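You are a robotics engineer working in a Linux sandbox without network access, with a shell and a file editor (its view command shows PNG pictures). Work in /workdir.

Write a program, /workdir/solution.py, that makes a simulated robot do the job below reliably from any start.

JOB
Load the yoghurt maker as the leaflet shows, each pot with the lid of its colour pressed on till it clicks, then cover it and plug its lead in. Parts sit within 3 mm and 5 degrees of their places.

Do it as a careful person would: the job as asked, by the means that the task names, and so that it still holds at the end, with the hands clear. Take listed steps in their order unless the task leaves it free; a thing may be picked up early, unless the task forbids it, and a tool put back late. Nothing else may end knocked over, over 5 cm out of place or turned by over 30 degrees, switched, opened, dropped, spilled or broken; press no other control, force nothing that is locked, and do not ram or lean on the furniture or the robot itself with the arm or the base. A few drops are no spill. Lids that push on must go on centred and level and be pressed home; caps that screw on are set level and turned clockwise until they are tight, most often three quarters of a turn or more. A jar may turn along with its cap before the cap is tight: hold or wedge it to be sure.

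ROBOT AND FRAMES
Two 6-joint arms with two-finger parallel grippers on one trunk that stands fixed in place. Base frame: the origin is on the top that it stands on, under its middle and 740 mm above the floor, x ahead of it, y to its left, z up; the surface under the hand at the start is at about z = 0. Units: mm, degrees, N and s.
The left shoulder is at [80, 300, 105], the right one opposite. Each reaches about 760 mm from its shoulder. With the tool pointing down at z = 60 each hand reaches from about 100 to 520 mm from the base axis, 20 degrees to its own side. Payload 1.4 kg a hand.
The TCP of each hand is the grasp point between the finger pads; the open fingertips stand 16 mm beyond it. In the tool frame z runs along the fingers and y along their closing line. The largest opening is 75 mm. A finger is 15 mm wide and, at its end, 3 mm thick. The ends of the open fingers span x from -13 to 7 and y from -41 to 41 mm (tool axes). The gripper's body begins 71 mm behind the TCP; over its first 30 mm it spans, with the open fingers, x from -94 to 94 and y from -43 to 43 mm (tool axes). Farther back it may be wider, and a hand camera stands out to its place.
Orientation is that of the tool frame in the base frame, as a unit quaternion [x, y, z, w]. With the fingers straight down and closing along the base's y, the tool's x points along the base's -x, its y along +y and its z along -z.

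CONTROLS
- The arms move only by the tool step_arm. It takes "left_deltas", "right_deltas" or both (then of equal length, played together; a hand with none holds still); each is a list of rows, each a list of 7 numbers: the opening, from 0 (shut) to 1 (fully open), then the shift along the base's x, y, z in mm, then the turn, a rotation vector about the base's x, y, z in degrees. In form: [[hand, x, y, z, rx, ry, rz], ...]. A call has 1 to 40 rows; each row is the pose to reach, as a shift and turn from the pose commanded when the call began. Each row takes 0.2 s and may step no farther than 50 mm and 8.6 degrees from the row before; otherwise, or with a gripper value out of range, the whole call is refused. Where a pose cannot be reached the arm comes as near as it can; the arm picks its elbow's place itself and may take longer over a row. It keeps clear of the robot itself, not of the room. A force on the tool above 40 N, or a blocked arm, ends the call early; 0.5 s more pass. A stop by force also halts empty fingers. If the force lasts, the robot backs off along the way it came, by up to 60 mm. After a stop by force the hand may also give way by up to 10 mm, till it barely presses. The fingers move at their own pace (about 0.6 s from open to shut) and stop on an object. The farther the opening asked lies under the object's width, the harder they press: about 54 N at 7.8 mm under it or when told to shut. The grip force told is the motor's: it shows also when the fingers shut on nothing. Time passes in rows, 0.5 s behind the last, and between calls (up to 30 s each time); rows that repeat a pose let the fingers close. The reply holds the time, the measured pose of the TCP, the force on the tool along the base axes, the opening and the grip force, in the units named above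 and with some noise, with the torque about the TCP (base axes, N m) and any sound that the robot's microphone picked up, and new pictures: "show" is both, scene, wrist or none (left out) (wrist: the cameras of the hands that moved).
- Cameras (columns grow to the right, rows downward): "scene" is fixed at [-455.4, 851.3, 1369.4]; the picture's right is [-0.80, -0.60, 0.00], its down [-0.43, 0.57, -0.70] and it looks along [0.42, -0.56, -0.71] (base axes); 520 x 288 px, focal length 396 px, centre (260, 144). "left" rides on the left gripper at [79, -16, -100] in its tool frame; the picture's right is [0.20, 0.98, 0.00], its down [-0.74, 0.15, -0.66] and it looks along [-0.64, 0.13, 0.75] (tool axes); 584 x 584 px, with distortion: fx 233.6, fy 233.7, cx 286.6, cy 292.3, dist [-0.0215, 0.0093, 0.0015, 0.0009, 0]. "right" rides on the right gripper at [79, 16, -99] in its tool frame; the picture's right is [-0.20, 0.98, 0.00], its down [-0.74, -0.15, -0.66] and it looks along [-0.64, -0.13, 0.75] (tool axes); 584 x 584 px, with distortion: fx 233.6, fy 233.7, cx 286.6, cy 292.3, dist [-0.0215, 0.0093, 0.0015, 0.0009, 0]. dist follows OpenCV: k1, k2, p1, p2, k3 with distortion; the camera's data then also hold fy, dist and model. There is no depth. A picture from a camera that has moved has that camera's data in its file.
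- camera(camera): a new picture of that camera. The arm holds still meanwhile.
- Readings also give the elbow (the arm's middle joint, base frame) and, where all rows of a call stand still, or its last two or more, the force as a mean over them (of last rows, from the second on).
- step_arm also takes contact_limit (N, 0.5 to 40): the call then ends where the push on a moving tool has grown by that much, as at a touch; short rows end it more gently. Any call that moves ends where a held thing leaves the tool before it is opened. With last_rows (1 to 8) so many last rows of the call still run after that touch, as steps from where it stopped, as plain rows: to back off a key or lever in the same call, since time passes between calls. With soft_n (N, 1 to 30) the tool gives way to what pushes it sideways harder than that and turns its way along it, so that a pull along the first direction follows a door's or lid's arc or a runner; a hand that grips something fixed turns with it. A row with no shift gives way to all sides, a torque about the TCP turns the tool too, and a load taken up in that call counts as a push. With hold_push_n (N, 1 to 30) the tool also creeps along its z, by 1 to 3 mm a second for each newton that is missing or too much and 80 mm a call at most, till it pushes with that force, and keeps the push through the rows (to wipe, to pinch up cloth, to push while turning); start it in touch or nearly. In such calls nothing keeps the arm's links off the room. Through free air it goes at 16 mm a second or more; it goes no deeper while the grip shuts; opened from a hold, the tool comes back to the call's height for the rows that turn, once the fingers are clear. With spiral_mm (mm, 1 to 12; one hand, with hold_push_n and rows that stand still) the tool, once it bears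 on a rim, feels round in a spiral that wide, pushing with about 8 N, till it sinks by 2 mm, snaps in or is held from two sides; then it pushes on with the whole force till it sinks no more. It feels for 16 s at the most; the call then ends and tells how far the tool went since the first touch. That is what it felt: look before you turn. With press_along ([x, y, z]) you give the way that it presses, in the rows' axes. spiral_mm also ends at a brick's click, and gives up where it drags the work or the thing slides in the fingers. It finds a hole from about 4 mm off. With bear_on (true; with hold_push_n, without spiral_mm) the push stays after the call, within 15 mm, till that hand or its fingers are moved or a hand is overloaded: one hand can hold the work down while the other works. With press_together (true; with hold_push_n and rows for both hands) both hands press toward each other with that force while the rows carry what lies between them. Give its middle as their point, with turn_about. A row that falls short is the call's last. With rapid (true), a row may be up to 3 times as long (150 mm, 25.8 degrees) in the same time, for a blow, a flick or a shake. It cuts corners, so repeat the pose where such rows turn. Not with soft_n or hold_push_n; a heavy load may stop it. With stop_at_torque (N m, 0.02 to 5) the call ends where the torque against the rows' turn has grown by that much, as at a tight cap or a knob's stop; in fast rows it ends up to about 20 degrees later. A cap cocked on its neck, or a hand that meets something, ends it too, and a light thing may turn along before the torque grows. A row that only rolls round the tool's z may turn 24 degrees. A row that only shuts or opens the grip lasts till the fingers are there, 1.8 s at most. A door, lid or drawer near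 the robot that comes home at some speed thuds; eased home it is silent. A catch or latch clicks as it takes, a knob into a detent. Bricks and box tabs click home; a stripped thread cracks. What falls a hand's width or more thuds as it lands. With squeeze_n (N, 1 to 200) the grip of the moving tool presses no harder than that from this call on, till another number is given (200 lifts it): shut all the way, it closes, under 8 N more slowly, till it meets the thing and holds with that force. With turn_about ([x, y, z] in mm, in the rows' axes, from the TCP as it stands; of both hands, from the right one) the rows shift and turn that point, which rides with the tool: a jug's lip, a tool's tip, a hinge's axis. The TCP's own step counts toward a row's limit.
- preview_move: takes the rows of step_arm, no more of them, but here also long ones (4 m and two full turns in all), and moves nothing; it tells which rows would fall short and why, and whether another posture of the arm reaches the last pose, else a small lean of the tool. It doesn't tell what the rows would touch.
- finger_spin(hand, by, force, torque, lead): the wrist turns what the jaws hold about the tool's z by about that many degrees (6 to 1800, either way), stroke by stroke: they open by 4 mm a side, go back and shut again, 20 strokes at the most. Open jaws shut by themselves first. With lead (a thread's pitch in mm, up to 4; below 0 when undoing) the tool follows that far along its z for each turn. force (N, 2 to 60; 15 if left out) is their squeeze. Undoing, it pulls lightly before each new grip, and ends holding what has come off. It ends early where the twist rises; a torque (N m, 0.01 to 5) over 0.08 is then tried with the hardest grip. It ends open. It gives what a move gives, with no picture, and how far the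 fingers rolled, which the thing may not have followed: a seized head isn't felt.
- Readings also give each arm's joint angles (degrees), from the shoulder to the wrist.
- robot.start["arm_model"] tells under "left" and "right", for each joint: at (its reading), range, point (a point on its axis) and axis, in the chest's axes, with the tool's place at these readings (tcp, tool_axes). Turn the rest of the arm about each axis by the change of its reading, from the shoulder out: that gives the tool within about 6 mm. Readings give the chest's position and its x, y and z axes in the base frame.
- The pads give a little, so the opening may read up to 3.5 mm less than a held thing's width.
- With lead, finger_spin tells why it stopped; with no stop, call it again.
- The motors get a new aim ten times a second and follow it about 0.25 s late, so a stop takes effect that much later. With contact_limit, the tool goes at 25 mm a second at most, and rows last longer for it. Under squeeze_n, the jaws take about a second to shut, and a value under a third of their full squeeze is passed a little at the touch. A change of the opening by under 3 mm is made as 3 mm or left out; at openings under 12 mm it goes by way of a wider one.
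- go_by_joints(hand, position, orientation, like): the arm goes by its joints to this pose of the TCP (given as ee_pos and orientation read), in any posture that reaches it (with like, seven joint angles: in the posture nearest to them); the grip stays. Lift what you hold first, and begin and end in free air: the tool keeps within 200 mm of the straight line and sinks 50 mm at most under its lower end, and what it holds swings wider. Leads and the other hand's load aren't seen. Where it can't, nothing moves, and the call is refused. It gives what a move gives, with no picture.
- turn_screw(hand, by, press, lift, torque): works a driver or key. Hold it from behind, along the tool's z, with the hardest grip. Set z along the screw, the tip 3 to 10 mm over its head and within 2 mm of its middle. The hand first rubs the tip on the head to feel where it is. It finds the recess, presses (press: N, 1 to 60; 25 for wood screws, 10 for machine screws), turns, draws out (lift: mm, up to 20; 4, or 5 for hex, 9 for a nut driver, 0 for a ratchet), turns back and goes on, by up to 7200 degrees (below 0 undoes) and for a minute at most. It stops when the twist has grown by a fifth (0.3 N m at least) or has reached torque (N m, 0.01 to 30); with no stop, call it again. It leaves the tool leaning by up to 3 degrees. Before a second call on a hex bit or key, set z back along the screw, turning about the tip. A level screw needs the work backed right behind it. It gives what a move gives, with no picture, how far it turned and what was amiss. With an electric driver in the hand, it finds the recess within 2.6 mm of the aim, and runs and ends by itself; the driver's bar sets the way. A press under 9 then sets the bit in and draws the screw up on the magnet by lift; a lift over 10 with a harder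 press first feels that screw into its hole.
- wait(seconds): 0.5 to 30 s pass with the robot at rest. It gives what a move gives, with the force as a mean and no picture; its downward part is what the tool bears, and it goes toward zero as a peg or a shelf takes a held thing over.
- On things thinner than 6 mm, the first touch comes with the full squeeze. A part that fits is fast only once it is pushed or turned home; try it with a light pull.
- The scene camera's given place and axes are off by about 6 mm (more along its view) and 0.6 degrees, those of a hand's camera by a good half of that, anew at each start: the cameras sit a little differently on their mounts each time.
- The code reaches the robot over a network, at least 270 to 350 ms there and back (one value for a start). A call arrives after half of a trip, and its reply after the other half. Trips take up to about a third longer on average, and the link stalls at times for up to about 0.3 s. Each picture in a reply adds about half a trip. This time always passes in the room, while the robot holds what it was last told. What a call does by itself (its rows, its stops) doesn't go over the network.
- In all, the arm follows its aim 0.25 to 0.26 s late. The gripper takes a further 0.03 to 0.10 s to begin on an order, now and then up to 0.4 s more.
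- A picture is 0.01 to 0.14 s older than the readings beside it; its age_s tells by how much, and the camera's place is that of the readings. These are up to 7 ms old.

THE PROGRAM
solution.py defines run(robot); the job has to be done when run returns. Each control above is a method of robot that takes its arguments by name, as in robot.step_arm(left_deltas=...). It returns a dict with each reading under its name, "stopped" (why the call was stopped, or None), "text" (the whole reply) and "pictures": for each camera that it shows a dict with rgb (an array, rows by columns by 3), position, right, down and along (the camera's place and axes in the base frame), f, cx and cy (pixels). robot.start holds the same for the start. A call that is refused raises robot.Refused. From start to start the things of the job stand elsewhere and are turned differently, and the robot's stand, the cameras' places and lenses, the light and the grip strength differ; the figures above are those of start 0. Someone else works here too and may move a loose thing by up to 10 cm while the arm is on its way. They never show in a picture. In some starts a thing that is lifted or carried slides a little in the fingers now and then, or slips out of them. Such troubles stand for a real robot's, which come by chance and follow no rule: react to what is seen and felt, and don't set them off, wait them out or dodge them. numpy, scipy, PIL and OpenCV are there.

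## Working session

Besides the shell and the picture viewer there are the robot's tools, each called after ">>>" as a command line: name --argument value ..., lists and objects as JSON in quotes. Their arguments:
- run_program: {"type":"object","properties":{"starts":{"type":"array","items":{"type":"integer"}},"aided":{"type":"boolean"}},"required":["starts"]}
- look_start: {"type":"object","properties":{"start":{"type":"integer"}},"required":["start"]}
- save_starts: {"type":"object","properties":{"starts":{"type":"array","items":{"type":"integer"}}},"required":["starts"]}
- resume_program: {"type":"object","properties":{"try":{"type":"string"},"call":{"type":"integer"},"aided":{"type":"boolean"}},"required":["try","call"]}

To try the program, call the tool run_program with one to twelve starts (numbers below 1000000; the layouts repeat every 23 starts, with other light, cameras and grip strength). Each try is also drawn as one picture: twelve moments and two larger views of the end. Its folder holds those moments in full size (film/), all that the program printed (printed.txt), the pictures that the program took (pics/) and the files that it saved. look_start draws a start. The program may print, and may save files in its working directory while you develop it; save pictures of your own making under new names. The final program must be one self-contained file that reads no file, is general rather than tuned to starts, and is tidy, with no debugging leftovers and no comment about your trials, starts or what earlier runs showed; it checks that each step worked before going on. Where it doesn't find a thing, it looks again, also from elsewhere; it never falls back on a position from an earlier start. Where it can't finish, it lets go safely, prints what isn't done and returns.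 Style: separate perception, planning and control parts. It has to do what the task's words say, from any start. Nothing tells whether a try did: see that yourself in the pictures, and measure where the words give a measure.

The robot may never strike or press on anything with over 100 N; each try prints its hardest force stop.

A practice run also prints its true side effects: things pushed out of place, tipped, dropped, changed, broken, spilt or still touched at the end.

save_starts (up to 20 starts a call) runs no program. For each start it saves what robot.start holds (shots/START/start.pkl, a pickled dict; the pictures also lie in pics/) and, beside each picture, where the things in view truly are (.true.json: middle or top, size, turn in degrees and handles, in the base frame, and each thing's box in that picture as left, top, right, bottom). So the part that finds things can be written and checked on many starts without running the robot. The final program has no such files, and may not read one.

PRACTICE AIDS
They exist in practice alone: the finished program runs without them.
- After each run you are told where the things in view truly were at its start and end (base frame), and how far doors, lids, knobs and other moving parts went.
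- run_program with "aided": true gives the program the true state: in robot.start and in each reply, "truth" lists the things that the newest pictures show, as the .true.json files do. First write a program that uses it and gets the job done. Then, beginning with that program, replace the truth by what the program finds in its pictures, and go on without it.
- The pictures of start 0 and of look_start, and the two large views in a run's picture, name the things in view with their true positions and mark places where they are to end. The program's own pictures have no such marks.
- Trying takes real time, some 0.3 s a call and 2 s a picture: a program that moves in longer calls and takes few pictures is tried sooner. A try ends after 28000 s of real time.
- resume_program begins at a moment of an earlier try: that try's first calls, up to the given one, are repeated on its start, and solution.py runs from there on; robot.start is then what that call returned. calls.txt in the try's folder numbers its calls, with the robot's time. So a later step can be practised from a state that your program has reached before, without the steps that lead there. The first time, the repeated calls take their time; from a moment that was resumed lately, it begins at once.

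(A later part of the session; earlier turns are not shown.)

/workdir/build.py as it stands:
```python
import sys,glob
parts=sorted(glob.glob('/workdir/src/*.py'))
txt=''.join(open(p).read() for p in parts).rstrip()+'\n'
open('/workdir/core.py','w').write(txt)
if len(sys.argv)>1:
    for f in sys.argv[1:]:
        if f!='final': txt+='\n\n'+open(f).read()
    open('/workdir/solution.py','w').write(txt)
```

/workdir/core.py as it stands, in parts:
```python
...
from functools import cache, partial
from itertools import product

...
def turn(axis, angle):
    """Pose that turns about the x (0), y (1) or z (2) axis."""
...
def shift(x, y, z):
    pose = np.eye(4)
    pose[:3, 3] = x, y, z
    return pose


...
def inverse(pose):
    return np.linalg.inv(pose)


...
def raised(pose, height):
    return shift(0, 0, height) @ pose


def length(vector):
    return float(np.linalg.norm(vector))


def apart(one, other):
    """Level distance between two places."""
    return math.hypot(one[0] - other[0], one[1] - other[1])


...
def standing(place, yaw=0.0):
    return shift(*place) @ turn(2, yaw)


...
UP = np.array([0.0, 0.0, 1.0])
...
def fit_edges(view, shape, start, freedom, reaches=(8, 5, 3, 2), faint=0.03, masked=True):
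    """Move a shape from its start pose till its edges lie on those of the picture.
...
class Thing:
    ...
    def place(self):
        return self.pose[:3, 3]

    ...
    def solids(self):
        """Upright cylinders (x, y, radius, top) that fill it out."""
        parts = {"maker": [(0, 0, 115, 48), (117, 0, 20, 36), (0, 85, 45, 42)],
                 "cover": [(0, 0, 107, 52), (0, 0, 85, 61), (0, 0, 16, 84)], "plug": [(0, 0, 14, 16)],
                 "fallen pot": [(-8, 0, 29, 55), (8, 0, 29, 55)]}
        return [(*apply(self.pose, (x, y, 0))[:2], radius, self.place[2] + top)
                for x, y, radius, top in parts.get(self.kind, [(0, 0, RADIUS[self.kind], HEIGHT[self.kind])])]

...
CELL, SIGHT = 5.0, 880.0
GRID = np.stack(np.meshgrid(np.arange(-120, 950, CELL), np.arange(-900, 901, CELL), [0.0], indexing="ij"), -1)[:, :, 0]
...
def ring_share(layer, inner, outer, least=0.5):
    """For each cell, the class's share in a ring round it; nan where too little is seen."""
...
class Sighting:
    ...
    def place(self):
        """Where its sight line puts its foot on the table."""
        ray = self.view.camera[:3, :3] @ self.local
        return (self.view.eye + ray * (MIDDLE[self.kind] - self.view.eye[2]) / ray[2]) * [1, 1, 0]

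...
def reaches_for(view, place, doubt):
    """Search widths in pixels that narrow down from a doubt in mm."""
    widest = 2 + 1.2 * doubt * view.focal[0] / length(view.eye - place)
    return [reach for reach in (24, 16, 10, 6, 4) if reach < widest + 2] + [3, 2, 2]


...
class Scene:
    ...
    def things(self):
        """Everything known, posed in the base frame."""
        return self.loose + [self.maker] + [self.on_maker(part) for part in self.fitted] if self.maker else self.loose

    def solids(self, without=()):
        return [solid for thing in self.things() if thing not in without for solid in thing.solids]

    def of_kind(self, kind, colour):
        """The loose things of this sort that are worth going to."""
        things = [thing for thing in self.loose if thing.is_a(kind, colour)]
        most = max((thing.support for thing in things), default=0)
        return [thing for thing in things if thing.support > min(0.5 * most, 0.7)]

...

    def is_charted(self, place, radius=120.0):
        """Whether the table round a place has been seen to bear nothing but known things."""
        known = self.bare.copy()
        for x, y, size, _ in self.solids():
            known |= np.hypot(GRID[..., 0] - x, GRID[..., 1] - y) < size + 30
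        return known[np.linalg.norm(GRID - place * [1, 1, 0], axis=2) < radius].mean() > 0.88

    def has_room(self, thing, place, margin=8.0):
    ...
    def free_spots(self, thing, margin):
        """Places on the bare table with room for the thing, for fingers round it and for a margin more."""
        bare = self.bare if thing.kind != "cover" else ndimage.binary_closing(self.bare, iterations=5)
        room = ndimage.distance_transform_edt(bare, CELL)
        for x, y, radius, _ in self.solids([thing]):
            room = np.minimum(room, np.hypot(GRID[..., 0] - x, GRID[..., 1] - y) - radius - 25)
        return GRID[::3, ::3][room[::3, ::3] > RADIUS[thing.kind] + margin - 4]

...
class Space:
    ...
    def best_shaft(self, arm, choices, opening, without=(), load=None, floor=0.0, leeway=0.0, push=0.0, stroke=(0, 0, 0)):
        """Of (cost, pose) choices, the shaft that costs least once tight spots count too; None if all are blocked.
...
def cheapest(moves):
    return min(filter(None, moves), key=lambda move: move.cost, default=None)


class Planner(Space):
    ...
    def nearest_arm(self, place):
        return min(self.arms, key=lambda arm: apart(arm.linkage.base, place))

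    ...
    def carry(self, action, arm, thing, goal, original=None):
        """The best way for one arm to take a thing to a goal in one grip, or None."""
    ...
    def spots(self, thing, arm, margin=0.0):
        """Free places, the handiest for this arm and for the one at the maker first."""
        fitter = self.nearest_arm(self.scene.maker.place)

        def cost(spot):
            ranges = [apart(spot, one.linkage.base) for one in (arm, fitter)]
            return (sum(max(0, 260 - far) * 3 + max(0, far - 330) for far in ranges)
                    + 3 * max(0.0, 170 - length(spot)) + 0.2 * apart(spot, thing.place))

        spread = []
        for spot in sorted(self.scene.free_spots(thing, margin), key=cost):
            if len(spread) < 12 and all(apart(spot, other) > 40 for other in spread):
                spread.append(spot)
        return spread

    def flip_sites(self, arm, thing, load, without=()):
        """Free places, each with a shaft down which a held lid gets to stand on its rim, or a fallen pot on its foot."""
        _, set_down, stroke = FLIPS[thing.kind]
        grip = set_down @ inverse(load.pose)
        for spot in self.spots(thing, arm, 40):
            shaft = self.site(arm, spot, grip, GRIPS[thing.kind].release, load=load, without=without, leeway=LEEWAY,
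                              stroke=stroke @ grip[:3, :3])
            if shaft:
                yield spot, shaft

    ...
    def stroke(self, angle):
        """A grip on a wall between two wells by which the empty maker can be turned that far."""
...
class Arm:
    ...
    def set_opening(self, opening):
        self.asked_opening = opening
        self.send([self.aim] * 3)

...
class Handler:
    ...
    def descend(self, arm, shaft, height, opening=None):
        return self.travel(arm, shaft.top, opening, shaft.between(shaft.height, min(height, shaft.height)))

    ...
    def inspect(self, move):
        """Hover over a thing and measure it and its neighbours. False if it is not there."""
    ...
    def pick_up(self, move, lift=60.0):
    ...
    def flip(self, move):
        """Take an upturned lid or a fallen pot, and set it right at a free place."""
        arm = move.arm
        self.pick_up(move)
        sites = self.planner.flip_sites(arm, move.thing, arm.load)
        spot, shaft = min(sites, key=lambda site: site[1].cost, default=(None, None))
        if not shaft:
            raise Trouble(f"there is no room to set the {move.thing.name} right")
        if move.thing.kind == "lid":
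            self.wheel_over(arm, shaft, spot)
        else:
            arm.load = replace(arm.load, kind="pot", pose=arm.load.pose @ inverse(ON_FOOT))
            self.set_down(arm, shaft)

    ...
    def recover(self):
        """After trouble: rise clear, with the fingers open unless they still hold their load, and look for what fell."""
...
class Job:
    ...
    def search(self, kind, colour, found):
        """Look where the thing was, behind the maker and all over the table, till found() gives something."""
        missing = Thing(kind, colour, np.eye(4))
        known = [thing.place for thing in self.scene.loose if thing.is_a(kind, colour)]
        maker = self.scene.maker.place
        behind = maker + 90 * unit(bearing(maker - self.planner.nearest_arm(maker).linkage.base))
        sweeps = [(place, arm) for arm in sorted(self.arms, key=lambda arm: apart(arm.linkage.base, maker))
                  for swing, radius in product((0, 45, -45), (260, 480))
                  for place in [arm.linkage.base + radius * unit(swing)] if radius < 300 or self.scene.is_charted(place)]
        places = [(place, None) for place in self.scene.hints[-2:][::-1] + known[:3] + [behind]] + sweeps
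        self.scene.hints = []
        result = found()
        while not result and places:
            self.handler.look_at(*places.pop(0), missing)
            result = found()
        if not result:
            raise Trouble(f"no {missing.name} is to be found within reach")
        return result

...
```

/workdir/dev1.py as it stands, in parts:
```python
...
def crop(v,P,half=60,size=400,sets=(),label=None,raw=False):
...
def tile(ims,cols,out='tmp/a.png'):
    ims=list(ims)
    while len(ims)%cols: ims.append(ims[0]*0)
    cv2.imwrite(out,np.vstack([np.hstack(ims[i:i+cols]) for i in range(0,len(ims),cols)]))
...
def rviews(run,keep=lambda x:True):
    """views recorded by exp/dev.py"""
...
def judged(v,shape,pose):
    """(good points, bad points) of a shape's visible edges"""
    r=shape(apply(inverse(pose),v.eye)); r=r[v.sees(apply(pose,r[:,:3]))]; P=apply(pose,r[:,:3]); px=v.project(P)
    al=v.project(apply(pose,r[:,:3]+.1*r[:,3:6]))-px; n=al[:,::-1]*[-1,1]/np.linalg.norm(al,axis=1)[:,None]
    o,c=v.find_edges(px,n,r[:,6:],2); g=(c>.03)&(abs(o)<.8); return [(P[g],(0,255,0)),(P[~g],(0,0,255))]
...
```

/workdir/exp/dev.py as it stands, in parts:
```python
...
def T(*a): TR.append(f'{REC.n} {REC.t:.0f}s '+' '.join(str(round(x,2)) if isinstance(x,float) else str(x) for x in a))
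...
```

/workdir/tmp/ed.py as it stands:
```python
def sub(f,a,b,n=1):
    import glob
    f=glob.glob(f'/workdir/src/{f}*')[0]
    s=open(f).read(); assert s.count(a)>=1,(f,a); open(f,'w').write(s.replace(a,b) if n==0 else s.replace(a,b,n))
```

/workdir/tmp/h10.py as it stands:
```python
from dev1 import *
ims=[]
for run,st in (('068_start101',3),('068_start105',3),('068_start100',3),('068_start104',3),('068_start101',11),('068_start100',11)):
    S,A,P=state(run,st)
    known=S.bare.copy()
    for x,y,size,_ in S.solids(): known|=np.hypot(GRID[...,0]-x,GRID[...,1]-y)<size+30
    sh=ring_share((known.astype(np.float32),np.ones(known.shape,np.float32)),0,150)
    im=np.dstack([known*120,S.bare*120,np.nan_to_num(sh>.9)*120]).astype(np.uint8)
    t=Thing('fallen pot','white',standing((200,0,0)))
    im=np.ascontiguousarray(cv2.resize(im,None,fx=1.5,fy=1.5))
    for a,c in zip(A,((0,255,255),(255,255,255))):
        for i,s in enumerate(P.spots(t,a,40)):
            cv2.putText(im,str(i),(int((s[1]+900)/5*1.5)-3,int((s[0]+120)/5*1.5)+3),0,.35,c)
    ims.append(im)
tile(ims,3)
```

View /workdir/tmp/a.png

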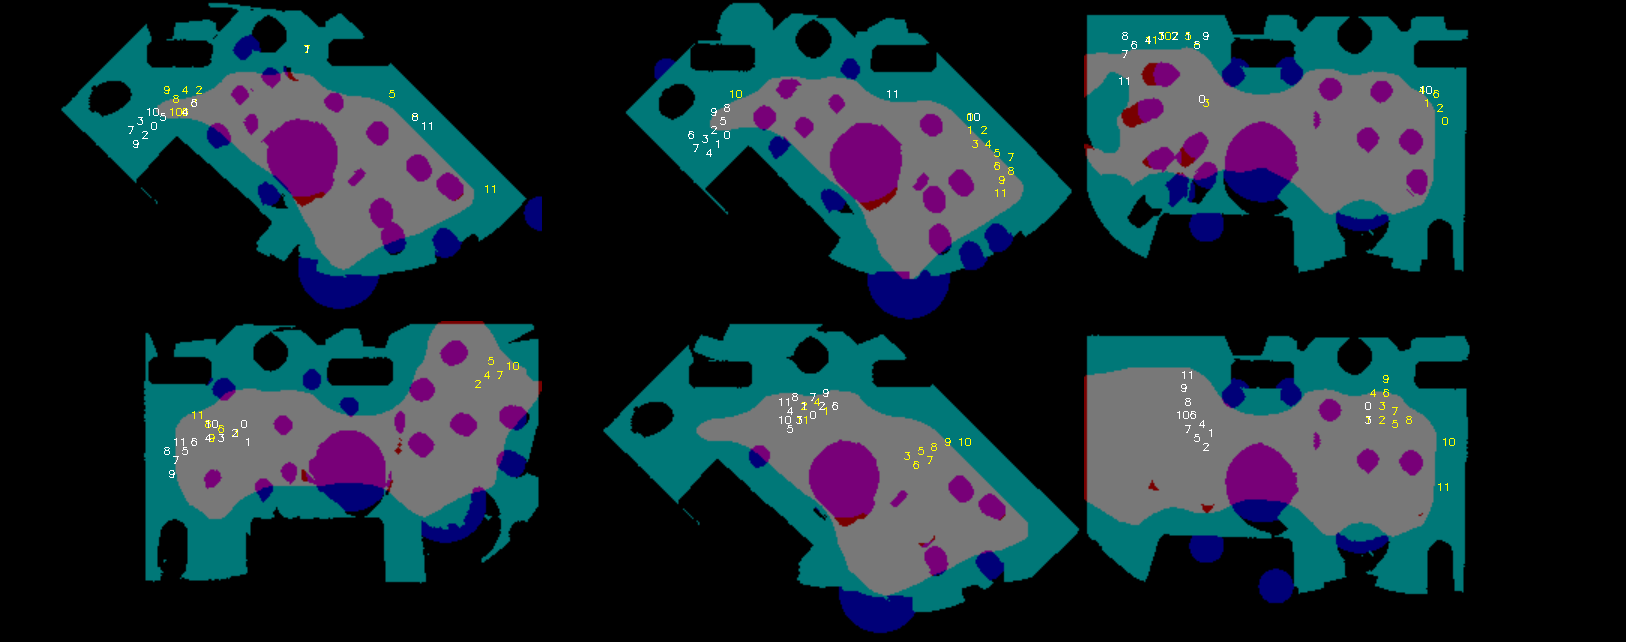

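```bash
cd /workdir && PYTHONPATH=tmp python3 - <<'E'
from ed import sub
sub('55','''    def is_charted(self, place, radius=120.0):
        """Whether the table round a place has been seen to bear nothing but known things."""
        known = self.bare.copy()
        for x, y, size, _ in self.solids():
            known |= np.hypot(GRID[..., 0] - x, GRID[..., 1] - y) < size + 30
        return known[np.linalg.norm(GRID - place * [1, 1, 0], axis=2) < radius].mean() > 0.88
''','''    def charted(self, places, radius):
        """For each place, how much of the table round it has been seen to bear nothing but known things."""
        known = self.bare.copy()
        for x, y, size, _ in self.solids():
            known |= np.hypot(GRID[..., 0] - x, GRID[..., 1] - y) < size + 30
        shares = ring_share((known.astype(np.float32), np.ones(known.shape, np.float32)), 0, radius, 0)
        return ndimage.map_coordinates(shares, (np.reshape(places, (-1, 3)) - GRID[0, 0]).T[:2] / CELL, order=0)
''')
sub('80','''self.scene.is_charted(place)]''','''self.scene.charted(place, 120) > 0.88]''')
sub('65','''        """Free places, the handiest for this arm and for the one at the maker first."""
        fitter = self.nearest_arm(self.scene.maker.place)

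        def cost(spot):
            ranges = [apart(spot, one.linkage.base) for one in (arm, fitter)]
            return (sum(max(0, 260 - far) * 3 + max(0, far - 330) for far in ranges)
                    + 3 * max(0.0, 170 - length(spot)) + 0.2 * apart(spot, thing.place))

        spread = []
        for spot in sorted(self.scene.free_spots(thing, margin), key=cost):
''','''        """Free places, first those that are handy for this arm and the one at the maker, and far from anything unknown."""
        fitter, free = self.nearest_arm(self.scene.maker.place), self.scene.free_spots(thing, margin)

        def cost(spot, charted):
            ranges = [apart(spot, one.linkage.base) for one in (arm, fitter)]
            return (sum(max(0, 260 - far) * 3 + max(0, far - 330) for far in ranges) + 1500 * max(0.0, 0.92 - charted)
                    + 3 * max(0.0, 170 - length(spot)) + 0.2 * apart(spot, thing.place))

        spread = []
        for spot in free[np.argsort(list(map(cost, free, self.scene.charted(free, 160))))]:
''')
sub('65','''self.spots(thing, arm, 40):''','''self.spots(thing, arm, 0.7 * stroke[0]):''')
sub('75','''        sites = self.planner.flip_sites(arm, move.thing, arm.load)
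''','''        sites = islice(self.planner.flip_sites(arm, move.thing, arm.load), 4)
''')
sub('10','import product','import islice, product')
E
sed -i 's/P.spots(t,a,40)/P.spots(t,a,0)/' tmp/h10.py; ./py tmp/h10.py; ./py tmp/h7.py 0 068_start101 068_start105 | cut -c1-150
```

```text
068_start101 r279 yaw-110 > stage r t0/-110 c10 > flip r t48/0 c1 > t42/-88 c2 r208 n35 2s
068_start101 r272 yaw146 > stage r t15/-35 c5 > stage r t15/91 c5 > flip r t48/0 c3 > t42/89 c2 r234 n28 5s
068_start101 r222 yaw-30 > flip r t48/-31 c3 > t42/89 c2 r234 n28 1s
068_start101 r322 yaw156 > stage r t10/-24 c6 > stage r t15/90 c5 > flip r t48/0 c1 > t42/-88 c2 r208 n35 3s
068_start101 r500 yaw-146 > stage r t15/34 c10 > flip r t48/91 c4 > t42/-88 c2 r208 n41 3s
068_start101 r549 yaw-33 > stage r t25/-33 c4 > flip r t48/0 c1 > t42/-88 c2 r208 n39 1s
068_start101 r351 yaw94 > stage r t15/95 c5 > flip r t48/0 c1 > t42/-88 c2 r208 n35 2s
068_start101 r321 yaw58 > stage r t5/58 c5 > flip r t48/0 c1 > t42/-88 c2 r208 n35 2s
068_start105 r271 yaw-112 > stage r t10/-39 c7 > stage l t15/42 c4 > flip l t48/0 c3 > t42/-89 c2 r265 n26 9s
068_start105 r259 yaw-163 > stage r t15/72 c4 > flip r t48/0 c1 > t42/-89 c2 r333 n30 5s
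068_start105 r570 yaw49 > flip r t48/-12 c1 > t42/-89 c2 r262 n41 0s
068_start105 r205 yaw-135 > flip l t48/4 c1 > t42/89 c2 r309 n51 0s
068_start105 r217 yaw-39 > flip r t48/-40 c1 > t42/-89 c2 r259 n23 1s
068_start105 r549 yaw101 > flip r t48/37 c1 > t42/-89 c2 r262 n45 0s
068_start105 r202 yaw-87 > stage l t15/51 c4 > flip l t48/0 c1 > t42/89 c2 r277 n34 2s
068_start105 r282 yaw85 > stage r t15/86 c5 > flip r t48/0 c1 > t42/-89 c2 r247 n26 5s
```

View /workdir/tmp/a.png

```text
The path /workdir/tmp/a.png does not exist. Please provide a valid path.
```

```bash
cd /workdir && cat > exp/fp.py <<'E'
def tip_one(self,colour):
    h,P,S=self.handler,self.planner,self.scene
    moves=[P.carry('stage',a,t,t.place) for a in self.arms for t in S.of_kind('pot',colour) if t.kind=='pot']
    m=cheapest(moves)
    if not m or not h.inspect(m): return None
    arm=m.arm; m=P.carry('stage',arm,m.thing,m.thing.place); h.pick_up(m)
    rs=np.random.default_rng(int(abs(m.thing.place[0]*1000)))
    spots=P.spots(m.thing,arm,25)[:4]; rs.shuffle(spots)
    for spot in spots:
        for _ in range(40):
            pose=standing(spot+rs.uniform(45,60)*UP,rs.uniform(0,360))@turn(1,rs.uniform(52,65))@turn(2,rs.uniform(0,360))@shift(0,0,-30)@inverse(arm.load.pose)
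            sh=P.best_shaft(arm,[(0,raised(pose,10))],75,load=arm.load,leeway=25)
            if sh: break
        if sh: break
    h.descend(arm,sh,0); arm.set_opening(75); T('DROPPED',colour,spot); h.recover()
_lp=Job.load_pot; DONE=set()
def load_pot(self,colour,well):
    if colour not in DONE:
        DONE.add(colour); tip_one(self,colour)
    return _lp(self,colour,well)
Job.load_pot=load_pot
_st0=_steps
Job.steps=lambda s:_st0(s)[:9]
E
EXTRA="exp/fp.py" ./mk
```

```text
(no output)
```

>>> run_program --starts '[1,7,10,13,15,18]' --aided true

```text
start 1: the program ran to its end; ended at 899 s after 472 calls; force stops 0; side effects: none; picture: runs/071_start1/film.png
truly, at the start (base frame, mm): yoghurt maker middle [352.0, -292.0, 26.0], turned -90.0 degrees; plain yoghurt pot middle [429.0, -564.0, 32.0], turned 51.0 degrees; damson yoghurt pot middle [263.0, -489.0, 32.0], turned 25.0 degrees; quince yoghurt pot middle [430.0, -472.0, 32.0], turned -16.0 degrees; damson yoghurt pot middle [538.0, -400.0, 32.0], turned -42.0 degrees; quince yoghurt pot middle [140.0, -585.0, 32.0], turned 128.0 degrees; damson yoghurt pot middle [405.0, -678.0, 32.0], turned -62.0 degrees; quince yoghurt pot middle [534.0, -484.0, 32.0], turned 98.0 degrees; clear cover middle [544.0, 38.0, 42.0], turned -92.0 degrees; white pot lid middle [363.0, 59.0, 8.0], turned -93.0 degrees; purple pot lid middle [136.0, 169.0, 8.0], turned -114.0 degrees; yellow pot lid middle [143.0, -206.0, 8.0], turned 25.0 degrees; purple pot lid middle [150.0, -69.0, 8.0], turned -96.0 degrees; yellow pot lid middle [234.0, -595.0, 8.0], turned 26.0 degrees; purple pot lid middle [293.0, -50.0, 8.0], turned -109.0 degrees; yellow pot lid middle [314.0, 162.0, 8.0], turned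 149.0 degrees
truly, at the end (base frame, mm): yoghurt maker middle [353.0, -292.0, 26.0], turned -90.0 degrees; plain yoghurt pot middle [354.0, -299.0, 56.0], turned 174.0 degrees; damson yoghurt pot middle [418.0, -264.0, 56.0], turned -9.0 degrees; quince yoghurt pot middle [355.0, -228.0, 56.0], turned 7.0 degrees; damson yoghurt pot middle [292.0, -264.0, 56.0], turned -21.0 degrees; quince yoghurt pot middle [292.0, -336.0, 56.0], turned -52.0 degrees; damson yoghurt pot middle [356.0, -371.0, 56.0], turned -72.0 degrees; quince yoghurt pot middle [417.0, -336.0, 56.0], turned 113.0 degrees; clear cover middle [544.0, 38.0, 42.0], turned -92.0 degrees; white pot lid middle [363.0, 59.0, 8.0], turned -93.0 degrees; yellow pot lid middle [143.0, -206.0, 8.0], turned 25.0 degrees; purple pot lid middle [150.0, -69.0, 8.0], turned -96.0 degrees; yellow pot lid middle [234.0, -595.0, 8.0], turned 26.0 degrees; purple pot lid middle [293.0, -50.0, 8.0], turned -109.0 degrees; yellow pot lid middle [314.0, 162.0, 8.0], turned 149.0 degrees; lead plug middle [277.0, -120.0, 8.0], turned 90.0 degrees
The maker is loaded, covered and plugged in.
calls 472 time 898.9 cpu 95

start 7: the program ran to its end; ended at 1734 s after 842 calls; force stops 0; side effects: none; picture: runs/071_start7/film.png
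truly, at the start (base frame, mm): yoghurt maker middle [396.0, 180.0, 26.0], turned -135.0 degrees; plain yoghurt pot middle [318.0, -160.0, 32.0], turned -103.0 degrees; damson yoghurt pot middle [184.0, 212.0, 32.0], turned 165.0 degrees; quince yoghurt pot middle [221.0, 94.0, 32.0], turned -159.0 degrees; damson yoghurt pot middle [86.0, -82.0, 32.0], turned -55.0 degrees; damson yoghurt pot middle [195.0, -1.0, 32.0], turned -28.0 degrees; quince yoghurt pot middle [304.0, -29.0, 32.0], turned -100.0 degrees; clear cover middle [752.0, 298.0, 42.0], turned -136.0 degrees; white pot lid middle [540.0, 694.0, 8.0], turned -22.0 degrees; purple pot lid middle [593.0, 391.0, 8.0], turned 68.0 degrees; yellow pot lid middle [318.0, 345.0, 8.0], turned -51.0 degrees; purple pot lid middle [651.0, 505.0, 8.0], turned 123.0 degrees; yellow pot lid middle [390.0, -78.0, 8.0], turned -95.0 degrees; purple pot lid middle [592.0, 104.0, 8.0], turned -11.0 degrees; yellow pot lid middle [471.0, 499.0, 8.0], turned 29.0 degrees; lead plug middle [464.0, 356.0, 8.0], turned 45.0 degrees
truly, at the end (base frame, mm): yoghurt maker middle [396.0, 180.0, 26.0], turned -135.0 degrees; plain yoghurt pot middle [392.0, 173.0, 56.0], turned -132.0 degrees; damson yoghurt pot middle [373.0, 243.0, 56.0], turned 127.0 degrees; quince yoghurt pot middle [219.0, 47.0, 27.0], turned -149.0 degrees; damson yoghurt pot middle [461.0, 155.0, 56.0], turned 56.0 degrees; quince yoghurt pot middle [323.0, 192.0, 56.0], turned -143.0 degrees; damson yoghurt pot middle [342.0, 123.0, 56.0], turned -127.0 degrees; quince yoghurt pot middle [444.0, 225.0, 56.0], turned -26.0 degrees; clear cover middle [752.0, 298.0, 42.0], turned -136.0 degrees; white pot lid middle [540.0, 694.0, 8.0], turned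 -22.0 degrees; purple pot lid middle [593.0, 391.0, 8.0], turned 68.0 degrees; yellow pot lid middle [318.0, 345.0, 8.0], turned -51.0 degrees; purple pot lid middle [651.0, 505.0, 8.0], turned 123.0 degrees; yellow pot lid middle [390.0, -78.0, 8.0], turned -95.0 degrees; purple pot lid middle [592.0, 104.0, 8.0], turned -11.0 degrees; yellow pot lid middle [471.0, 499.0, 8.0], turned 29.0 degrees
410 load_pot ('yellow', 5) the pot could not be fetched
457 load_pot ('yellow', 5) the pot could not be fetched
481 load_pot ('yellow', 5) the yellow fallen pot is no longer where it was
525 load_pot ('yellow', 5) the yellow fallen pot is no longer where it was
839 load_pot ('yellow', 5) the pot could not be fetched
Could not put a yellow pot in well 5: the pot could not be fetched.
Not done: put a yellow pot in well 5.
calls 842 time 1734.2 cpu 355

start 10: the program ran to its end; ended at 766 s after 408 calls; force stops 0; side effects: none; picture: runs/071_start10/film.png
truly, at the start (base frame, mm): yoghurt maker middle [352.0, -292.0, 26.0], turned -90.0 degrees; plain yoghurt pot middle [152.0, -487.0, 32.0], turned 11.0 degrees; damson yoghurt pot middle [169.0, -310.0, 32.0], turned 91.0 degrees; quince yoghurt pot middle [407.0, -480.0, 32.0], turned 51.0 degrees; damson yoghurt pot middle [491.0, -627.0, 32.0], turned 115.0 degrees; quince yoghurt pot middle [74.0, -573.0, 32.0], turned -100.0 degrees; damson yoghurt pot middle [538.0, -536.0, 32.0], turned -105.0 degrees; quince yoghurt pot middle [548.0, -245.0, 32.0], turned 21.0 degrees; clear cover middle [521.0, 30.0, 42.0], turned -94.0 degrees; white pot lid middle [331.0, 276.0, 8.0], turned -127.0 degrees; purple pot lid middle [73.0, 136.0, 8.0], turned -176.0 degrees; yellow pot lid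 middle [252.0, -51.0, 8.0], turned -83.0 degrees; purple pot lid middle [115.0, -45.0, 8.0], turned -66.0 degrees; yellow pot lid middle [267.0, -700.0, 8.0], turned -163.0 degrees; yellow pot lid middle [345.0, 91.0, 8.0], turned -96.0 degrees; lead plug middle [277.0, -120.0, 8.0], turned 90.0 degrees
truly, at the end (base frame, mm): yoghurt maker middle [352.0, -292.0, 26.0], turned -90.0 degrees; plain yoghurt pot middle [354.0, -300.0, 56.0], turned -16.0 degrees; damson yoghurt pot middle [416.0, -264.0, 56.0], turned 127.0 degrees; quince yoghurt pot middle [292.0, -335.0, 56.0], turned 56.0 degrees; damson yoghurt pot middle [354.0, -371.0, 56.0], turned -78.0 degrees; quince yoghurt pot middle [417.0, -335.0, 56.0], turned 9.0 degrees; clear cover middle [521.0, 30.0, 42.0], turned -94.0 degrees; white pot lid middle [331.0, 276.0, 8.0], turned -127.0 degrees; purple pot lid middle [73.0, 136.0, 8.0], turned -176.0 degrees; yellow pot lid middle [252.0, -51.0, 8.0], turned -83.0 degrees; yellow pot lid middle [267.0, -700.0, 8.0], turned -163.0 degrees
The maker is loaded, covered and plugged in.
calls 408 time 766.1 cpu 85

start 13: the program ran to its end; ended at 868 s after 500 calls; force stops 0; side effects: none; picture: runs/071_start13/film.png
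truly, at the start (base frame, mm): yoghurt maker middle [396.0, 180.0, 26.0], turned -135.0 degrees; plain yoghurt pot middle [109.0, -18.0, 32.0], turned 49.0 degrees; damson yoghurt pot middle [209.0, 76.0, 32.0], turned 75.0 degrees; quince yoghurt pot middle [287.0, -27.0, 32.0], turned -60.0 degrees; damson yoghurt pot middle [523.0, 57.0, 32.0], turned 28.0 degrees; quince yoghurt pot middle [95.0, 122.0, 32.0], turned 38.0 degrees; damson yoghurt pot middle [161.0, -87.0, 32.0], turned 83.0 degrees; quince yoghurt pot middle [351.0, -112.0, 32.0], turned -12.0 degrees; clear cover middle [784.0, 320.0, 42.0], turned -128.0 degrees; white pot lid middle [647.0, 422.0, 8.0], turned -139.0 degrees; purple pot lid middle [646.0, 613.0, 8.0], turned -18.0 degrees; yellow pot lid middle [466.0, 490.0, 8.0], turned -171.0 degrees; purple pot lid middle [279.0, 393.0, 8.0], turned -70.0 degrees; yellow pot lid middle [257.0, -162.0, 8.0], turned -117.0 degrees; purple pot lid middle [520.0, 403.0, 8.0], turned -116.0 degrees; yellow pot lid middle [706.0, 527.0, 8.0], turned 108.0 degrees
truly, at the end (base frame, mm): yoghurt maker middle [398.0, 166.0, 26.0], turned -115.0 degrees; plain yoghurt pot middle [333.0, 463.0, 27.0], turned 120.0 degrees; damson yoghurt pot middle [209.0, 76.0, 32.0], turned 75.0 degrees; quince yoghurt pot middle [287.0, -27.0, 32.0], turned -60.0 degrees; damson yoghurt pot middle [523.0, 57.0, 32.0], turned 28.0 degrees; quince yoghurt pot middle [95.0, 122.0, 32.0], turned 38.0 degrees; damson yoghurt pot middle [161.0, -87.0, 32.0], turned 83.0 degrees; quince yoghurt pot middle [351.0, -112.0, 32.0], turned -12.0 degrees; clear cover middle [784.0, 320.0, 42.0], turned -128.0 degrees; white pot lid middle [647.0, 422.0, 8.0], turned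 -139.0 degrees; purple pot lid middle [646.0, 613.0, 8.0], turned -18.0 degrees; yellow pot lid middle [466.0, 490.0, 8.0], turned -171.0 degrees; purple pot lid middle [279.0, 393.0, 8.0], turned -70.0 degrees; yellow pot lid middle [257.0, -162.0, 8.0], turned -117.0 degrees; purple pot lid middle [520.0, 403.0, 8.0], turned -116.0 degrees; yellow pot lid middle [706.0, 527.0, 8.0], turned 108.0 degrees
95 load_pot ('white', 0) the white fallen pot is no longer where it was
117 load_pot ('white', 0) there is no room to set the white fallen pot right
169 load_pot ('white', 0) the white fallen pot is no longer where it was
176 load_pot ('white', 0) the white fallen pot is no longer where it was
497 load_pot ('white', 0) the pot could not be fetched
Could not put a white pot in well 0: the pot could not be fetched.
Not done: put a white pot in well 0; put a purple pot in well 2; put a purple pot in well 4; put a purple pot in well 6; put a yellow pot in well 1; put a yellow pot in well 3; put a yellow pot in well 5.
calls 500 time 867.6 cpu 127

start 15: the program ran to its end; ended at 1380 s after 766 calls; force stops 0; side effects: none; picture: runs/071_start15/film.png
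truly, at the start (base frame, mm): yoghurt maker middle [352.0, -292.0, 26.0], turned -90.0 degrees; plain yoghurt pot middle [536.0, -409.0, 32.0], turned 123.0 degrees; damson yoghurt pot middle [360.0, -554.0, 32.0], turned -113.0 degrees; quince yoghurt pot middle [459.0, -586.0, 32.0], turned -12.0 degrees; damson yoghurt pot middle [407.0, -703.0, 32.0], turned 42.0 degrees; quince yoghurt pot middle [171.0, -498.0, 32.0], turned 54.0 degrees; damson yoghurt pot middle [251.0, -767.0, 32.0], turned 162.0 degrees; quince yoghurt pot middle [543.0, -516.0, 32.0], turned -117.0 degrees; clear cover middle [521.0, 58.0, 42.0], turned -101.0 degrees; white pot lid middle [165.0, -154.0, 8.0], turned -150.0 degrees; purple pot lid middle [225.0, 130.0, 8.0], turned -27.0 degrees; yellow pot lid middle [162.0, -271.0, 8.0], turned -134.0 degrees; purple pot lid middle [258.0, -30.0, 8.0], turned 155.0 degrees; yellow pot lid middle [438.0, -474.0, 8.0], turned -94.0 degrees; purple pot lid middle [341.0, -12.0, 8.0], turned -88.0 degrees; yellow pot lid middle [338.0, 104.0, 8.0], turned 24.0 degrees
truly, at the end (base frame, mm): yoghurt maker middle [352.0, -292.0, 26.0], turned -90.0 degrees; plain yoghurt pot middle [122.0, -581.0, 27.0], turned 171.0 degrees; damson yoghurt pot middle [360.0, -554.0, 32.0], turned -113.0 degrees; quince yoghurt pot middle [459.0, -586.0, 32.0], turned -12.0 degrees; damson yoghurt pot middle [407.0, -703.0, 32.0], turned 42.0 degrees; quince yoghurt pot middle [171.0, -498.0, 32.0], turned 54.0 degrees; damson yoghurt pot middle [251.0, -767.0, 32.0], turned 162.0 degrees; quince yoghurt pot middle [543.0, -516.0, 32.0], turned -117.0 degrees; clear cover middle [521.0, 58.0, 42.0], turned -101.0 degrees; white pot lid middle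 [165.0, -154.0, 8.0], turned -150.0 degrees; purple pot lid middle [225.0, 130.0, 8.0], turned -27.0 degrees; yellow pot lid middle [162.0, -271.0, 8.0], turned -134.0 degrees; purple pot lid middle [258.0, -30.0, 8.0], turned 155.0 degrees; yellow pot lid middle [438.0, -474.0, 8.0], turned -94.0 degrees; purple pot lid middle [341.0, -12.0, 8.0], turned -88.0 degrees; lead plug middle [277.0, -120.0, 8.0], turned 90.0 degrees
123 load_pot ('white', 0) the white fallen pot is no longer where it was
130 load_pot ('white', 0) the white fallen pot is no longer where it was
436 load_pot ('white', 0) the pot could not be fetched
739 load_pot ('white', 0) the pot could not be fetched
760 load_pot ('white', 0) the white fallen pot has slipped out of the fingers
Could not put a white pot in well 0: the white fallen pot has slipped out of the fingers.
Not done: put a white pot in well 0; put a purple pot in well 2; put a purple pot in well 4; put a purple pot in well 6; put a yellow pot in well 1; put a yellow pot in well 3; put a yellow pot in well 5.
calls 766 time 1379.9 cpu 207

start 18: the program ran to its end; ended at 1989 s after 584 calls; force stops 0; side effects: none; picture: runs/071_start18/film.png
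truly, at the start (base frame, mm): yoghurt maker middle [352.0, -242.0, 26.0], turned -90.0 degrees; plain yoghurt pot middle [180.0, -417.0, 32.0], turned 25.0 degrees; damson yoghurt pot middle [176.0, -227.0, 32.0], turned -155.0 degrees; quince yoghurt pot middle [484.0, -478.0, 32.0], turned -117.0 degrees; damson yoghurt pot middle [333.0, -537.0, 32.0], turned 132.0 degrees; quince yoghurt pot middle [447.0, -573.0, 32.0], turned 124.0 degrees; damson yoghurt pot middle [547.0, -580.0, 32.0], turned 116.0 degrees; quince yoghurt pot middle [279.0, -443.0, 32.0], turned 132.0 degrees; clear cover middle [517.0, 82.0, 42.0], turned -89.0 degrees; white pot lid middle [290.0, 49.0, 8.0], turned -128.0 degrees; purple pot lid middle [97.0, 125.0, 8.0], turned -94.0 degrees; yellow pot lid middle [196.0, 126.0, 8.0], turned -168.0 degrees; purple pot lid middle [130.0, -2.0, 8.0], turned -59.0 degrees; yellow pot lid middle [294.0, -674.0, 8.0], turned -15.0 degrees; purple pot lid middle [530.0, -227.0, 8.0], turned -5.0 degrees; yellow pot lid middle [327.0, 172.0, 8.0], turned 41.0 degrees
truly, at the end (base frame, mm): yoghurt maker middle [353.0, -243.0, 26.0], turned -90.0 degrees; plain yoghurt pot middle [354.0, -250.0, 56.0], turned 108.0 degrees; damson yoghurt pot middle [292.0, -214.0, 56.0], turned -161.0 degrees; quince yoghurt pot middle [484.0, -478.0, 32.0], turned -117.0 degrees; damson yoghurt pot middle [179.0, -581.0, 27.0], turned -39.0 degrees; quince yoghurt pot middle [447.0, -573.0, 32.0], turned 124.0 degrees; damson yoghurt pot middle [354.0, -323.0, 56.0], turned 142.0 degrees; quince yoghurt pot middle [279.0, -443.0, 32.0], turned 132.0 degrees; clear cover middle [517.0, 82.0, 42.0], turned -89.0 degrees; purple pot lid middle [97.0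, 125.0, 8.0], turned -94.0 degrees; purple pot lid middle [130.0, -2.0, 8.0], turned -59.0 degrees; yellow pot lid middle [294.0, -674.0, 8.0], turned -15.0 degrees; yellow pot lid middle [327.0, 172.0, 8.0], turned 41.0 degrees; lead plug middle [277.0, -70.0, 8.0], turned 90.0 degrees
253 load_pot ('purple', 6) the purple fallen pot is no longer where it was
314 load_pot ('purple', 6) the pot could not be fetched
406 load_pot ('purple', 6) the pot could not be fetched
498 load_pot ('purple', 6) the pot could not be fetched
581 load_pot ('purple', 6) the pot could not be fetched
Could not put a purple pot in well 6: the pot could not be fetched.
Not done: put a purple pot in well 6; put a yellow pot in well 1; put a yellow pot in well 3; put a yellow pot in well 5.
calls 584 time 1988.4 cpu 616
```

```bash
cd /workdir; f(){ grep -E "DROPPED|fallen|TROUBLE" runs/071_start$1/trace.txt | awk -v a=$2 -v b=$3 '$1>=a && $1<=b' | cut -c1-150 | uniq -f2 | head -${4:-24}; echo; }; f 15 0 200; f 13 0 180 26; f 18 230 300 16; f 7 330 485 26
```

```text
49 150s DROPPED white [ 105. -585.    0.]
53 159s plan 1 stage right white fallen pot [  88.5 -630.2    0. ] t10/-71 [  90. -630.    0.] 7.19
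55 170s  confirm white fallen pot False [  88.5 -630.2    0. ] 0.67/64 (array([  90., -625.,    0.]), 90)
57 176s  confirm white fallen pot True [  90.5 -630.2   -0.5] 0.78/75 (array([  90., -625.,    0.]), 90)
57 176s plan 1 stage right white fallen pot [  90.5 -630.2   -0.5] t10/-70 [  90. -630.    0.] 7.17
59 184s  confirm white fallen pot True [  85.8 -628.2    0.1] 0.75/71 (array([  90., -625.,    0.]), 90)
59 184s plan 1 stage right white fallen pot [  85.8 -628.2    0.1] t10/-69 [  90. -615.    0.] 6.73
62 189s  confirm white fallen pot True [  85.5 -628.3    1.2] 0.80/76 (array([  90., -625.,    0.]), 90)
88 238s plan 1 stage right white fallen pot [  92.3 -613.     0. ] t30/-91 [  90. -615.    0.] 6.32
90 249s  confirm white fallen pot True [  92.6 -614.     3.3] 0.74/70 (array([  91., -612.,    0.]), 90)
90 249s plan 1 stage right white fallen pot [  92.6 -614.     3.3] t15/-90 [  90. -615.    0.] 4.61
93 255s  confirm white fallen pot True [  92.5 -614.3    3.2] 0.84/80 (array([  91., -612.,    0.]), 90)
118 298s plan 1 flip right white fallen pot [  90.  -613.6    0. ] t48/-0 [  90.  -613.6    0. ] 0.51
120 303s  confirm white fallen pot True [  90.  -615.4    4.1] 0.76/71 (array([  89., -613.,    0.]), 90)
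120 303s plan 1 flip right white fallen pot [  90.  -615.4    4.1] t48/-1 [  90.  -615.4    4.1] 0.53
123 308s  confirm white fallen pot False [  90.  -615.4    4.1] 0.69/62 (array([  89., -613.,    0.]), 90)
123 308s TROUBLE load_pot the white fallen pot is no longer where it was
125 311s plan 1 flip right white fallen pot [  90.  -615.4    4.1] t48/-1 [  90.  -615.4    4.1] 6.53
127 314s  confirm white fallen pot True [  89.5 -615.4    4.4] 0.76/71 (array([  89., -613.,    0.]), 90)
127 314s plan 1 flip right white fallen pot [  89.5 -615.4    4.4] t48/-1 [  89.5 -615.4    4.4] 6.52
130 319s  confirm white fallen pot False [  89.5 -615.4    4.4] 0.66/59 (array([  89., -613.,    0.]), 90)
130 319s TROUBLE load_pot the white fallen pot is no longer where it was
132 322s plan 1 stage right white fallen pot [  89.5 -615.4    4.4] t15/-1 [  90. -615.    0.] 2.63
134 327s  confirm white fallen pot True [  89.9 -613.8    2.9] 0.89/85 (array([  89., -613.,    0.]), 90)

86 203s DROPPED white [360. 480.   0.]
89 210s  confirm white fallen pot True [342.9 456.5  -0.5] 0.86/82 (array([331., 457.,   0.]), 90)
90 214s plan 1 flip left white fallen pot [342.9 456.5  -0.5] t48/31 [342.9 456.5  -0.5] 1.18
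92 218s  confirm white fallen pot True [343.5 457.8   1.2] 0.74/68 (array([331., 457.,   0.]), 90)
92 218s plan 1 flip left white fallen pot [343.5 457.8   1.2] t48/30 [343.5 457.8   1.2] 1.16
95 223s  confirm white fallen pot False [343.5 457.8   1.2] 0.70/62 (array([331., 457.,   0.]), 90)
95 223s TROUBLE load_pot the white fallen pot is no longer where it was
97 226s plan 1 flip left white fallen pot [343.5 457.8   1.2] t48/30 [343.5 457.8   1.2] 7.16
99 229s  confirm white fallen pot True [343.  458.4   0.9] 0.73/67 (array([331., 457.,   0.]), 90)
99 229s plan 1 flip left white fallen pot [343.  458.4   0.9] t48/30 [343.  458.4   0.9] 7.17
102 234s  confirm white fallen pot True [343.2 457.8   1. ] 0.74/66 (array([331., 457.,   0.]), 90)
117 253s TROUBLE load_pot there is no room to set the white fallen pot right
132 278s plan 1 stage left white fallen pot [340.8 451.8   0. ] t15/31 [345. 465.   0.] 3.3
134 283s  confirm white fallen pot True [345.9 460.5  -0.1] 0.82/77 (array([334., 460.,   0.]), 90)
134 283s plan 1 stage left white fallen pot [345.9 460.5  -0.1] t15/30 [345. 465.   0.] 3.28
137 288s  confirm white fallen pot True [346.  460.5  -0. ] 0.87/82 (array([334., 460.,   0.]), 90)
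163 331s plan 1 flip left white fallen pot [345.2 465.5   0. ] t48/0 [345.2 465.5   0. ] 0.51
166 337s  confirm white fallen pot True [346.2 465.6   1.1] 0.75/69 (array([333., 464.,   0.]), 90)
166 337s plan 1 flip left white fallen pot [346.2 465.6   1.1] t48/1 [346.2 465.6   1.1] 0.52
169 341s  confirm white fallen pot False [346.2 465.6   1.1] 0.68/61 (array([333., 464.,   0.]), 90)
169 341s TROUBLE load_pot the white fallen pot is no longer where it was
171 345s plan 1 flip left white fallen pot [346.2 465.6   1.1] t48/1 [346.2 465.6   1.1] 6.52
173 348s  confirm white fallen pot True [346.4 465.3   1.3] 0.74/68 (array([333., 464.,   0.]), 90)
173 348s plan 1 flip left white fallen pot [346.4 465.3   1.3] t48/0 [346.4 465.3   1.3] 6.51
176 353s  confirm white fallen pot False [346.4 465.3   1.3] 0.70/63 (array([333., 464.,   0.]), 90)
176 353s TROUBLE load_pot the white fallen pot is no longer where it was

248 522s plan 1 stage right purple fallen pot [ 175.8 -585.2    0. ] t15/-62 [ 180. -585.    0.] 5.97
250 531s  confirm purple fallen pot True [ 172.6 -584.3   -0.1] 0.73/69 (array([ 179., -581.,    0.]), 90)
250 531s plan 1 stage right purple fallen pot [ 172.6 -584.3   -0.1] t15/-61 [ 180. -585.    0.] 5.95
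253 537s  confirm purple fallen pot False [ 172.6 -584.3   -0.1] 0.69/66 (array([ 179., -581.,    0.]), 90)
253 537s TROUBLE load_pot the purple fallen pot is no longer where it was
255 540s plan 1 stage right purple fallen pot [ 172.6 -584.3   -0.1] t5/-61 [ 180. -585.    0.] 6.54
257 544s  confirm purple fallen pot False [ 172.6 -584.3   -0.1] 0.67/64 (array([ 179., -581.,    0.]), 90)
259 550s  confirm purple fallen pot False [ 176.5 -584.6    0. ] 0.71/69 (array([ 179., -581.,    0.]), 90)
269 596s plan 1 stage right purple fallen pot [ 175.2 -585.2    0. ] t5/-62 [ 180. -585.    0.] 6.56
271 607s  confirm purple fallen pot False [ 175.2 -585.2    0. ] 0.65/62 (array([ 179., -581.,    0.]), 90)
273 613s  confirm purple fallen pot True [ 177.8 -586.6   -3.4] 0.72/71 (array([ 179., -581.,    0.]), 90)
273 613s plan 1 stage right purple fallen pot [ 177.8 -586.6   -3.4] t5/-62 [ 180. -585.    0.] 6.56
275 623s  confirm purple fallen pot False [ 177.8 -586.6   -3.4] 0.65/62 (array([ 179., -581.,    0.]), 90)
277 629s  confirm purple fallen pot True [ 177.5 -586.1   -3.1] 0.72/71 (array([ 179., -581.,    0.]), 90)
277 629s plan 1 stage right purple fallen pot [ 177.5 -586.1   -3.1] t5/-61 [ 180. -585.    0.] 6.55
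279 640s  confirm purple fallen pot False [ 177.5 -586.1   -3.1] 0.68/65 (array([ 179., -581.,    0.]), 90)

366 744s plan 1 flip left yellow fallen pot [216.9  48.    0. ] t48/-4 [216.9  48.    0. ] 0.58
368 749s  confirm yellow fallen pot False [216.9  48.    0. ] 0.63/58 (array([227.,  49.,   0.]), 90)
370 754s  confirm yellow fallen pot True [216.5  47.6   0.1] 0.84/80 (array([227.,  49.,   0.]), 90)
370 754s plan 1 flip left yellow fallen pot [216.5  47.6   0.1] t48/-4 [216.5  47.6   0.1] 0.58
372 761s  confirm yellow fallen pot False [216.5  47.6   0.1] 0.65/60 (array([227.,  49.,   0.]), 90)
374 767s  confirm yellow fallen pot True [216.4  48.1   0.6] 0.85/81 (array([227.,  49.,   0.]), 90)
374 767s plan 1 flip left yellow fallen pot [216.4  48.1   0.6] t48/-3 [216.4  48.1   0.6] 0.58
376 774s  confirm yellow fallen pot False [216.4  48.1   0.6] 0.66/61 (array([227.,  49.,   0.]), 90)
378 779s  confirm yellow fallen pot True [216.4  47.6   0.1] 0.86/82 (array([227.,  49.,   0.]), 90)
378 779s plan 1 flip left yellow fallen pot [216.4  47.6   0.1] t48/-4 [216.4  47.6   0.1] 0.58
381 788s  confirm yellow fallen pot False [216.4  47.6   0.1] 0.70/64 (array([227.,  49.,   0.]), 90)
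383 793s  confirm yellow fallen pot True [216.8  47.8  -0.3] 0.84/80 (array([227.,  49.,   0.]), 90)
383 793s plan 1 flip left yellow fallen pot [216.8  47.8  -0.3] t48/-4 [216.8  47.8  -0.3] 0.58
386 802s  confirm yellow fallen pot False [216.8  47.8  -0.3] 0.70/64 (array([227.,  49.,   0.]), 90)
388 808s  confirm yellow fallen pot True [216.8  47.7   0.3] 0.84/80 (array([227.,  49.,   0.]), 90)
388 808s plan 1 flip left yellow fallen pot [216.8  47.7   0.3] t48/-3 [216.8  47.7   0.3] 0.58
391 816s  confirm yellow fallen pot False [216.8  47.7   0.3] 0.66/61 (array([227.,  49.,   0.]), 90)
393 821s  confirm yellow fallen pot True [217.1  47.9  -0.2] 0.85/81 (array([227.,  49.,   0.]), 90)
393 821s plan 1 flip left yellow fallen pot [217.1  47.9  -0.2] t48/-4 [217.1  47.9  -0.2] 0.58
395 828s  confirm yellow fallen pot False [217.1  47.9  -0.2] 0.63/58 (array([227.,  49.,   0.]), 90)
397 834s  confirm yellow fallen pot True [216.4  47.5   0.1] 0.86/82 (array([227.,  49.,   0.]), 90)
397 834s plan 1 flip left yellow fallen pot [216.4  47.5   0.1] t48/-3 [216.4  47.5   0.1] 0.58
399 842s  confirm yellow fallen pot False [216.4  47.5   0.1] 0.66/61 (array([227.,  49.,   0.]), 90)
402 848s  confirm yellow fallen pot True [217.   48.3   0.8] 0.80/76 (array([227.,  49.,   0.]), 90)
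402 848s plan 1 flip left yellow fallen pot [217.   48.3   0.8] t48/-3 [217.   48.3   0.8] 0.57
404 856s  confirm yellow fallen pot False [217.   48.3   0.8] 0.72/66 (array([227.,  49.,   0.]), 90)
```

```bash
cd /workdir && ./trc 071_start13 102 118 | cut -c1-170; grep -E "load " runs/071_start15/trace.txt | head -12 | cut -c1-150; ./trc 071_start15 745 762 | cut -c1-170; cat > tmp/h11.py <<'E'
from dev1 import *
CASES={15:(55,120,123,134),13:(92,95,169,137),18:(250,253,257,271),7:(368,372,481,525)}
def cases():
    for s,ns in CASES.items():
        for n,v in rviews(f'071_start{s}',lambda x:x['n'] in ns).items():
            yield s,n,v,[t for t in v.scene.loose if t.kind=='fallen pot'][0]
if __name__=='__main__':
    ims=[]
    for s,n,v,t in cases():
        f=fit_edges(v,t.edges,t.pose,[5,5,5,0,0,12],reaches_for(v,t.place,5)); P=t.place+27*UP
        ims.append(crop(v,P,half=int(52*233/length(v.eye-P)),size=360,sets=judged(v,t.edges,f.pose),label=f'{s}/{n} {f.share:.2f}'))
    tile(ims,4)
E
./py tmp/h11.py
```

```text
102 234s  drift 0.52
102 234s  confirm white fallen pot True [343.2 457.8   1. ] 0.74/66 ([331., 457.,   0.]), 90)
113 248s  sink 0.49 off [ 0.5 -0.3] F [-0.3 -0.5  1.4]
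117 253s  drift 0.81
117 253s  load [ 2.6  0.  25.6] pitch 34.45 lean 12.73 [341.8 458.3  59. ] 0.61/28 0.86/42 w 53.1 ([328., 456.,  56.]), 89)
117 253s TROUBLE load_pot there is no room to set the white fallen pot right
45 134s  load [-2.4  0.2 38.2] pitch 24.86 lean 0.7 [ 537.6 -407.2   58.8] 0.89/48 0.96/53 w 53.0 (array([ 535., -407.,   56.]), 1)
76 208s  load [-7.5  0.2 21.2] pitch 9.31 lean 0.43 [  92.9 -625.6   64.2] 0.74/50 0.90/61 w 53.0 (array([  89., -625.,   57.]), 90)
78 218s  load [-5.1  0.6 17.3] pitch 6.07 lean 2.99 [  92.2 -615.6  121.1] 0.81/55 0.91/61 w 53.0 (array([  88., -616.,  111.]), 89)
80 224s  load [-4.9  0.7 17.6] pitch 6.32 lean 2.66 [  91.5 -611.8   33.6] 0.85/56 0.89/59 w 53.0 (array([  88., -611.,   24.]), 89)
106 272s  load [ 1.7  0.  25.1] pitch 12.07 lean 3.19 [  92.1 -615.3   62.5] 0.82/55 0.88/59 w 52.9 (array([  90., -614.,   57.]), 90)
108 280s  load [ 1.6 -0.1 25.5] pitch 12.66 lean 1.28 [  89.8 -613.7  117.3] 0.93/63 0.93/63 w 52.9 (array([  87., -615.,  113.]), 87)
110 285s  load [ 1.8 -0.1 28.5] pitch 12.38 lean 0.96 [  88.4 -612.7   27.1] 0.78/53 0.91/63 w 52.9 (array([  87., -613.,   23.]), 88)
151 350s  load [-0.9  0.2 26.1] pitch 11.75 lean 2.75 [  90.  -615.3   61.4] 0.85/58 0.91/63 w 52.9 (array([  89., -614.,   56.]), 90)
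153 355s  load [-1.3  0.2 26.5] pitch 13.0 lean 1.29 [  89.7 -615.5  117.8] 0.84/58 0.90/62 w 52.9 (array([  88., -617.,  114.]), 87)
155 362s  load [-1.1  0.2 26.3] pitch 13.04 lean 1.6 [  88.7 -614.1   31. ] 0.84/57 0.85/61 w 52.9 (array([  87., -614.,   27.]), 87)
181 402s  load [-0.4  0.1 26.3] pitch 12.09 lean 2.48 [  88.6 -616.5   61.5] 0.81/56 0.88/61 w 52.9 (array([  87., -615.,   57.]), 90)
183 406s  load [-0.6  0.1 26.6] pitch 13.09 lean 1.05 [  90.6 -616.4  117.8] 0.88/61 0.93/64 w 52.9 (array([  88., -618.,  114.]), 87)
747 1347s  confirm white fallen pot True [  89.8 -614.2    3.9] 0.85/80 ([  89., -613.,    0.]), 90)
756 1359s  sink 0.04 off [-0.3 -0.3] F [0.5 0.3 0.6]
760 1365s TROUBLE load_pot the white fallen pot has slipped out of the fingers
```

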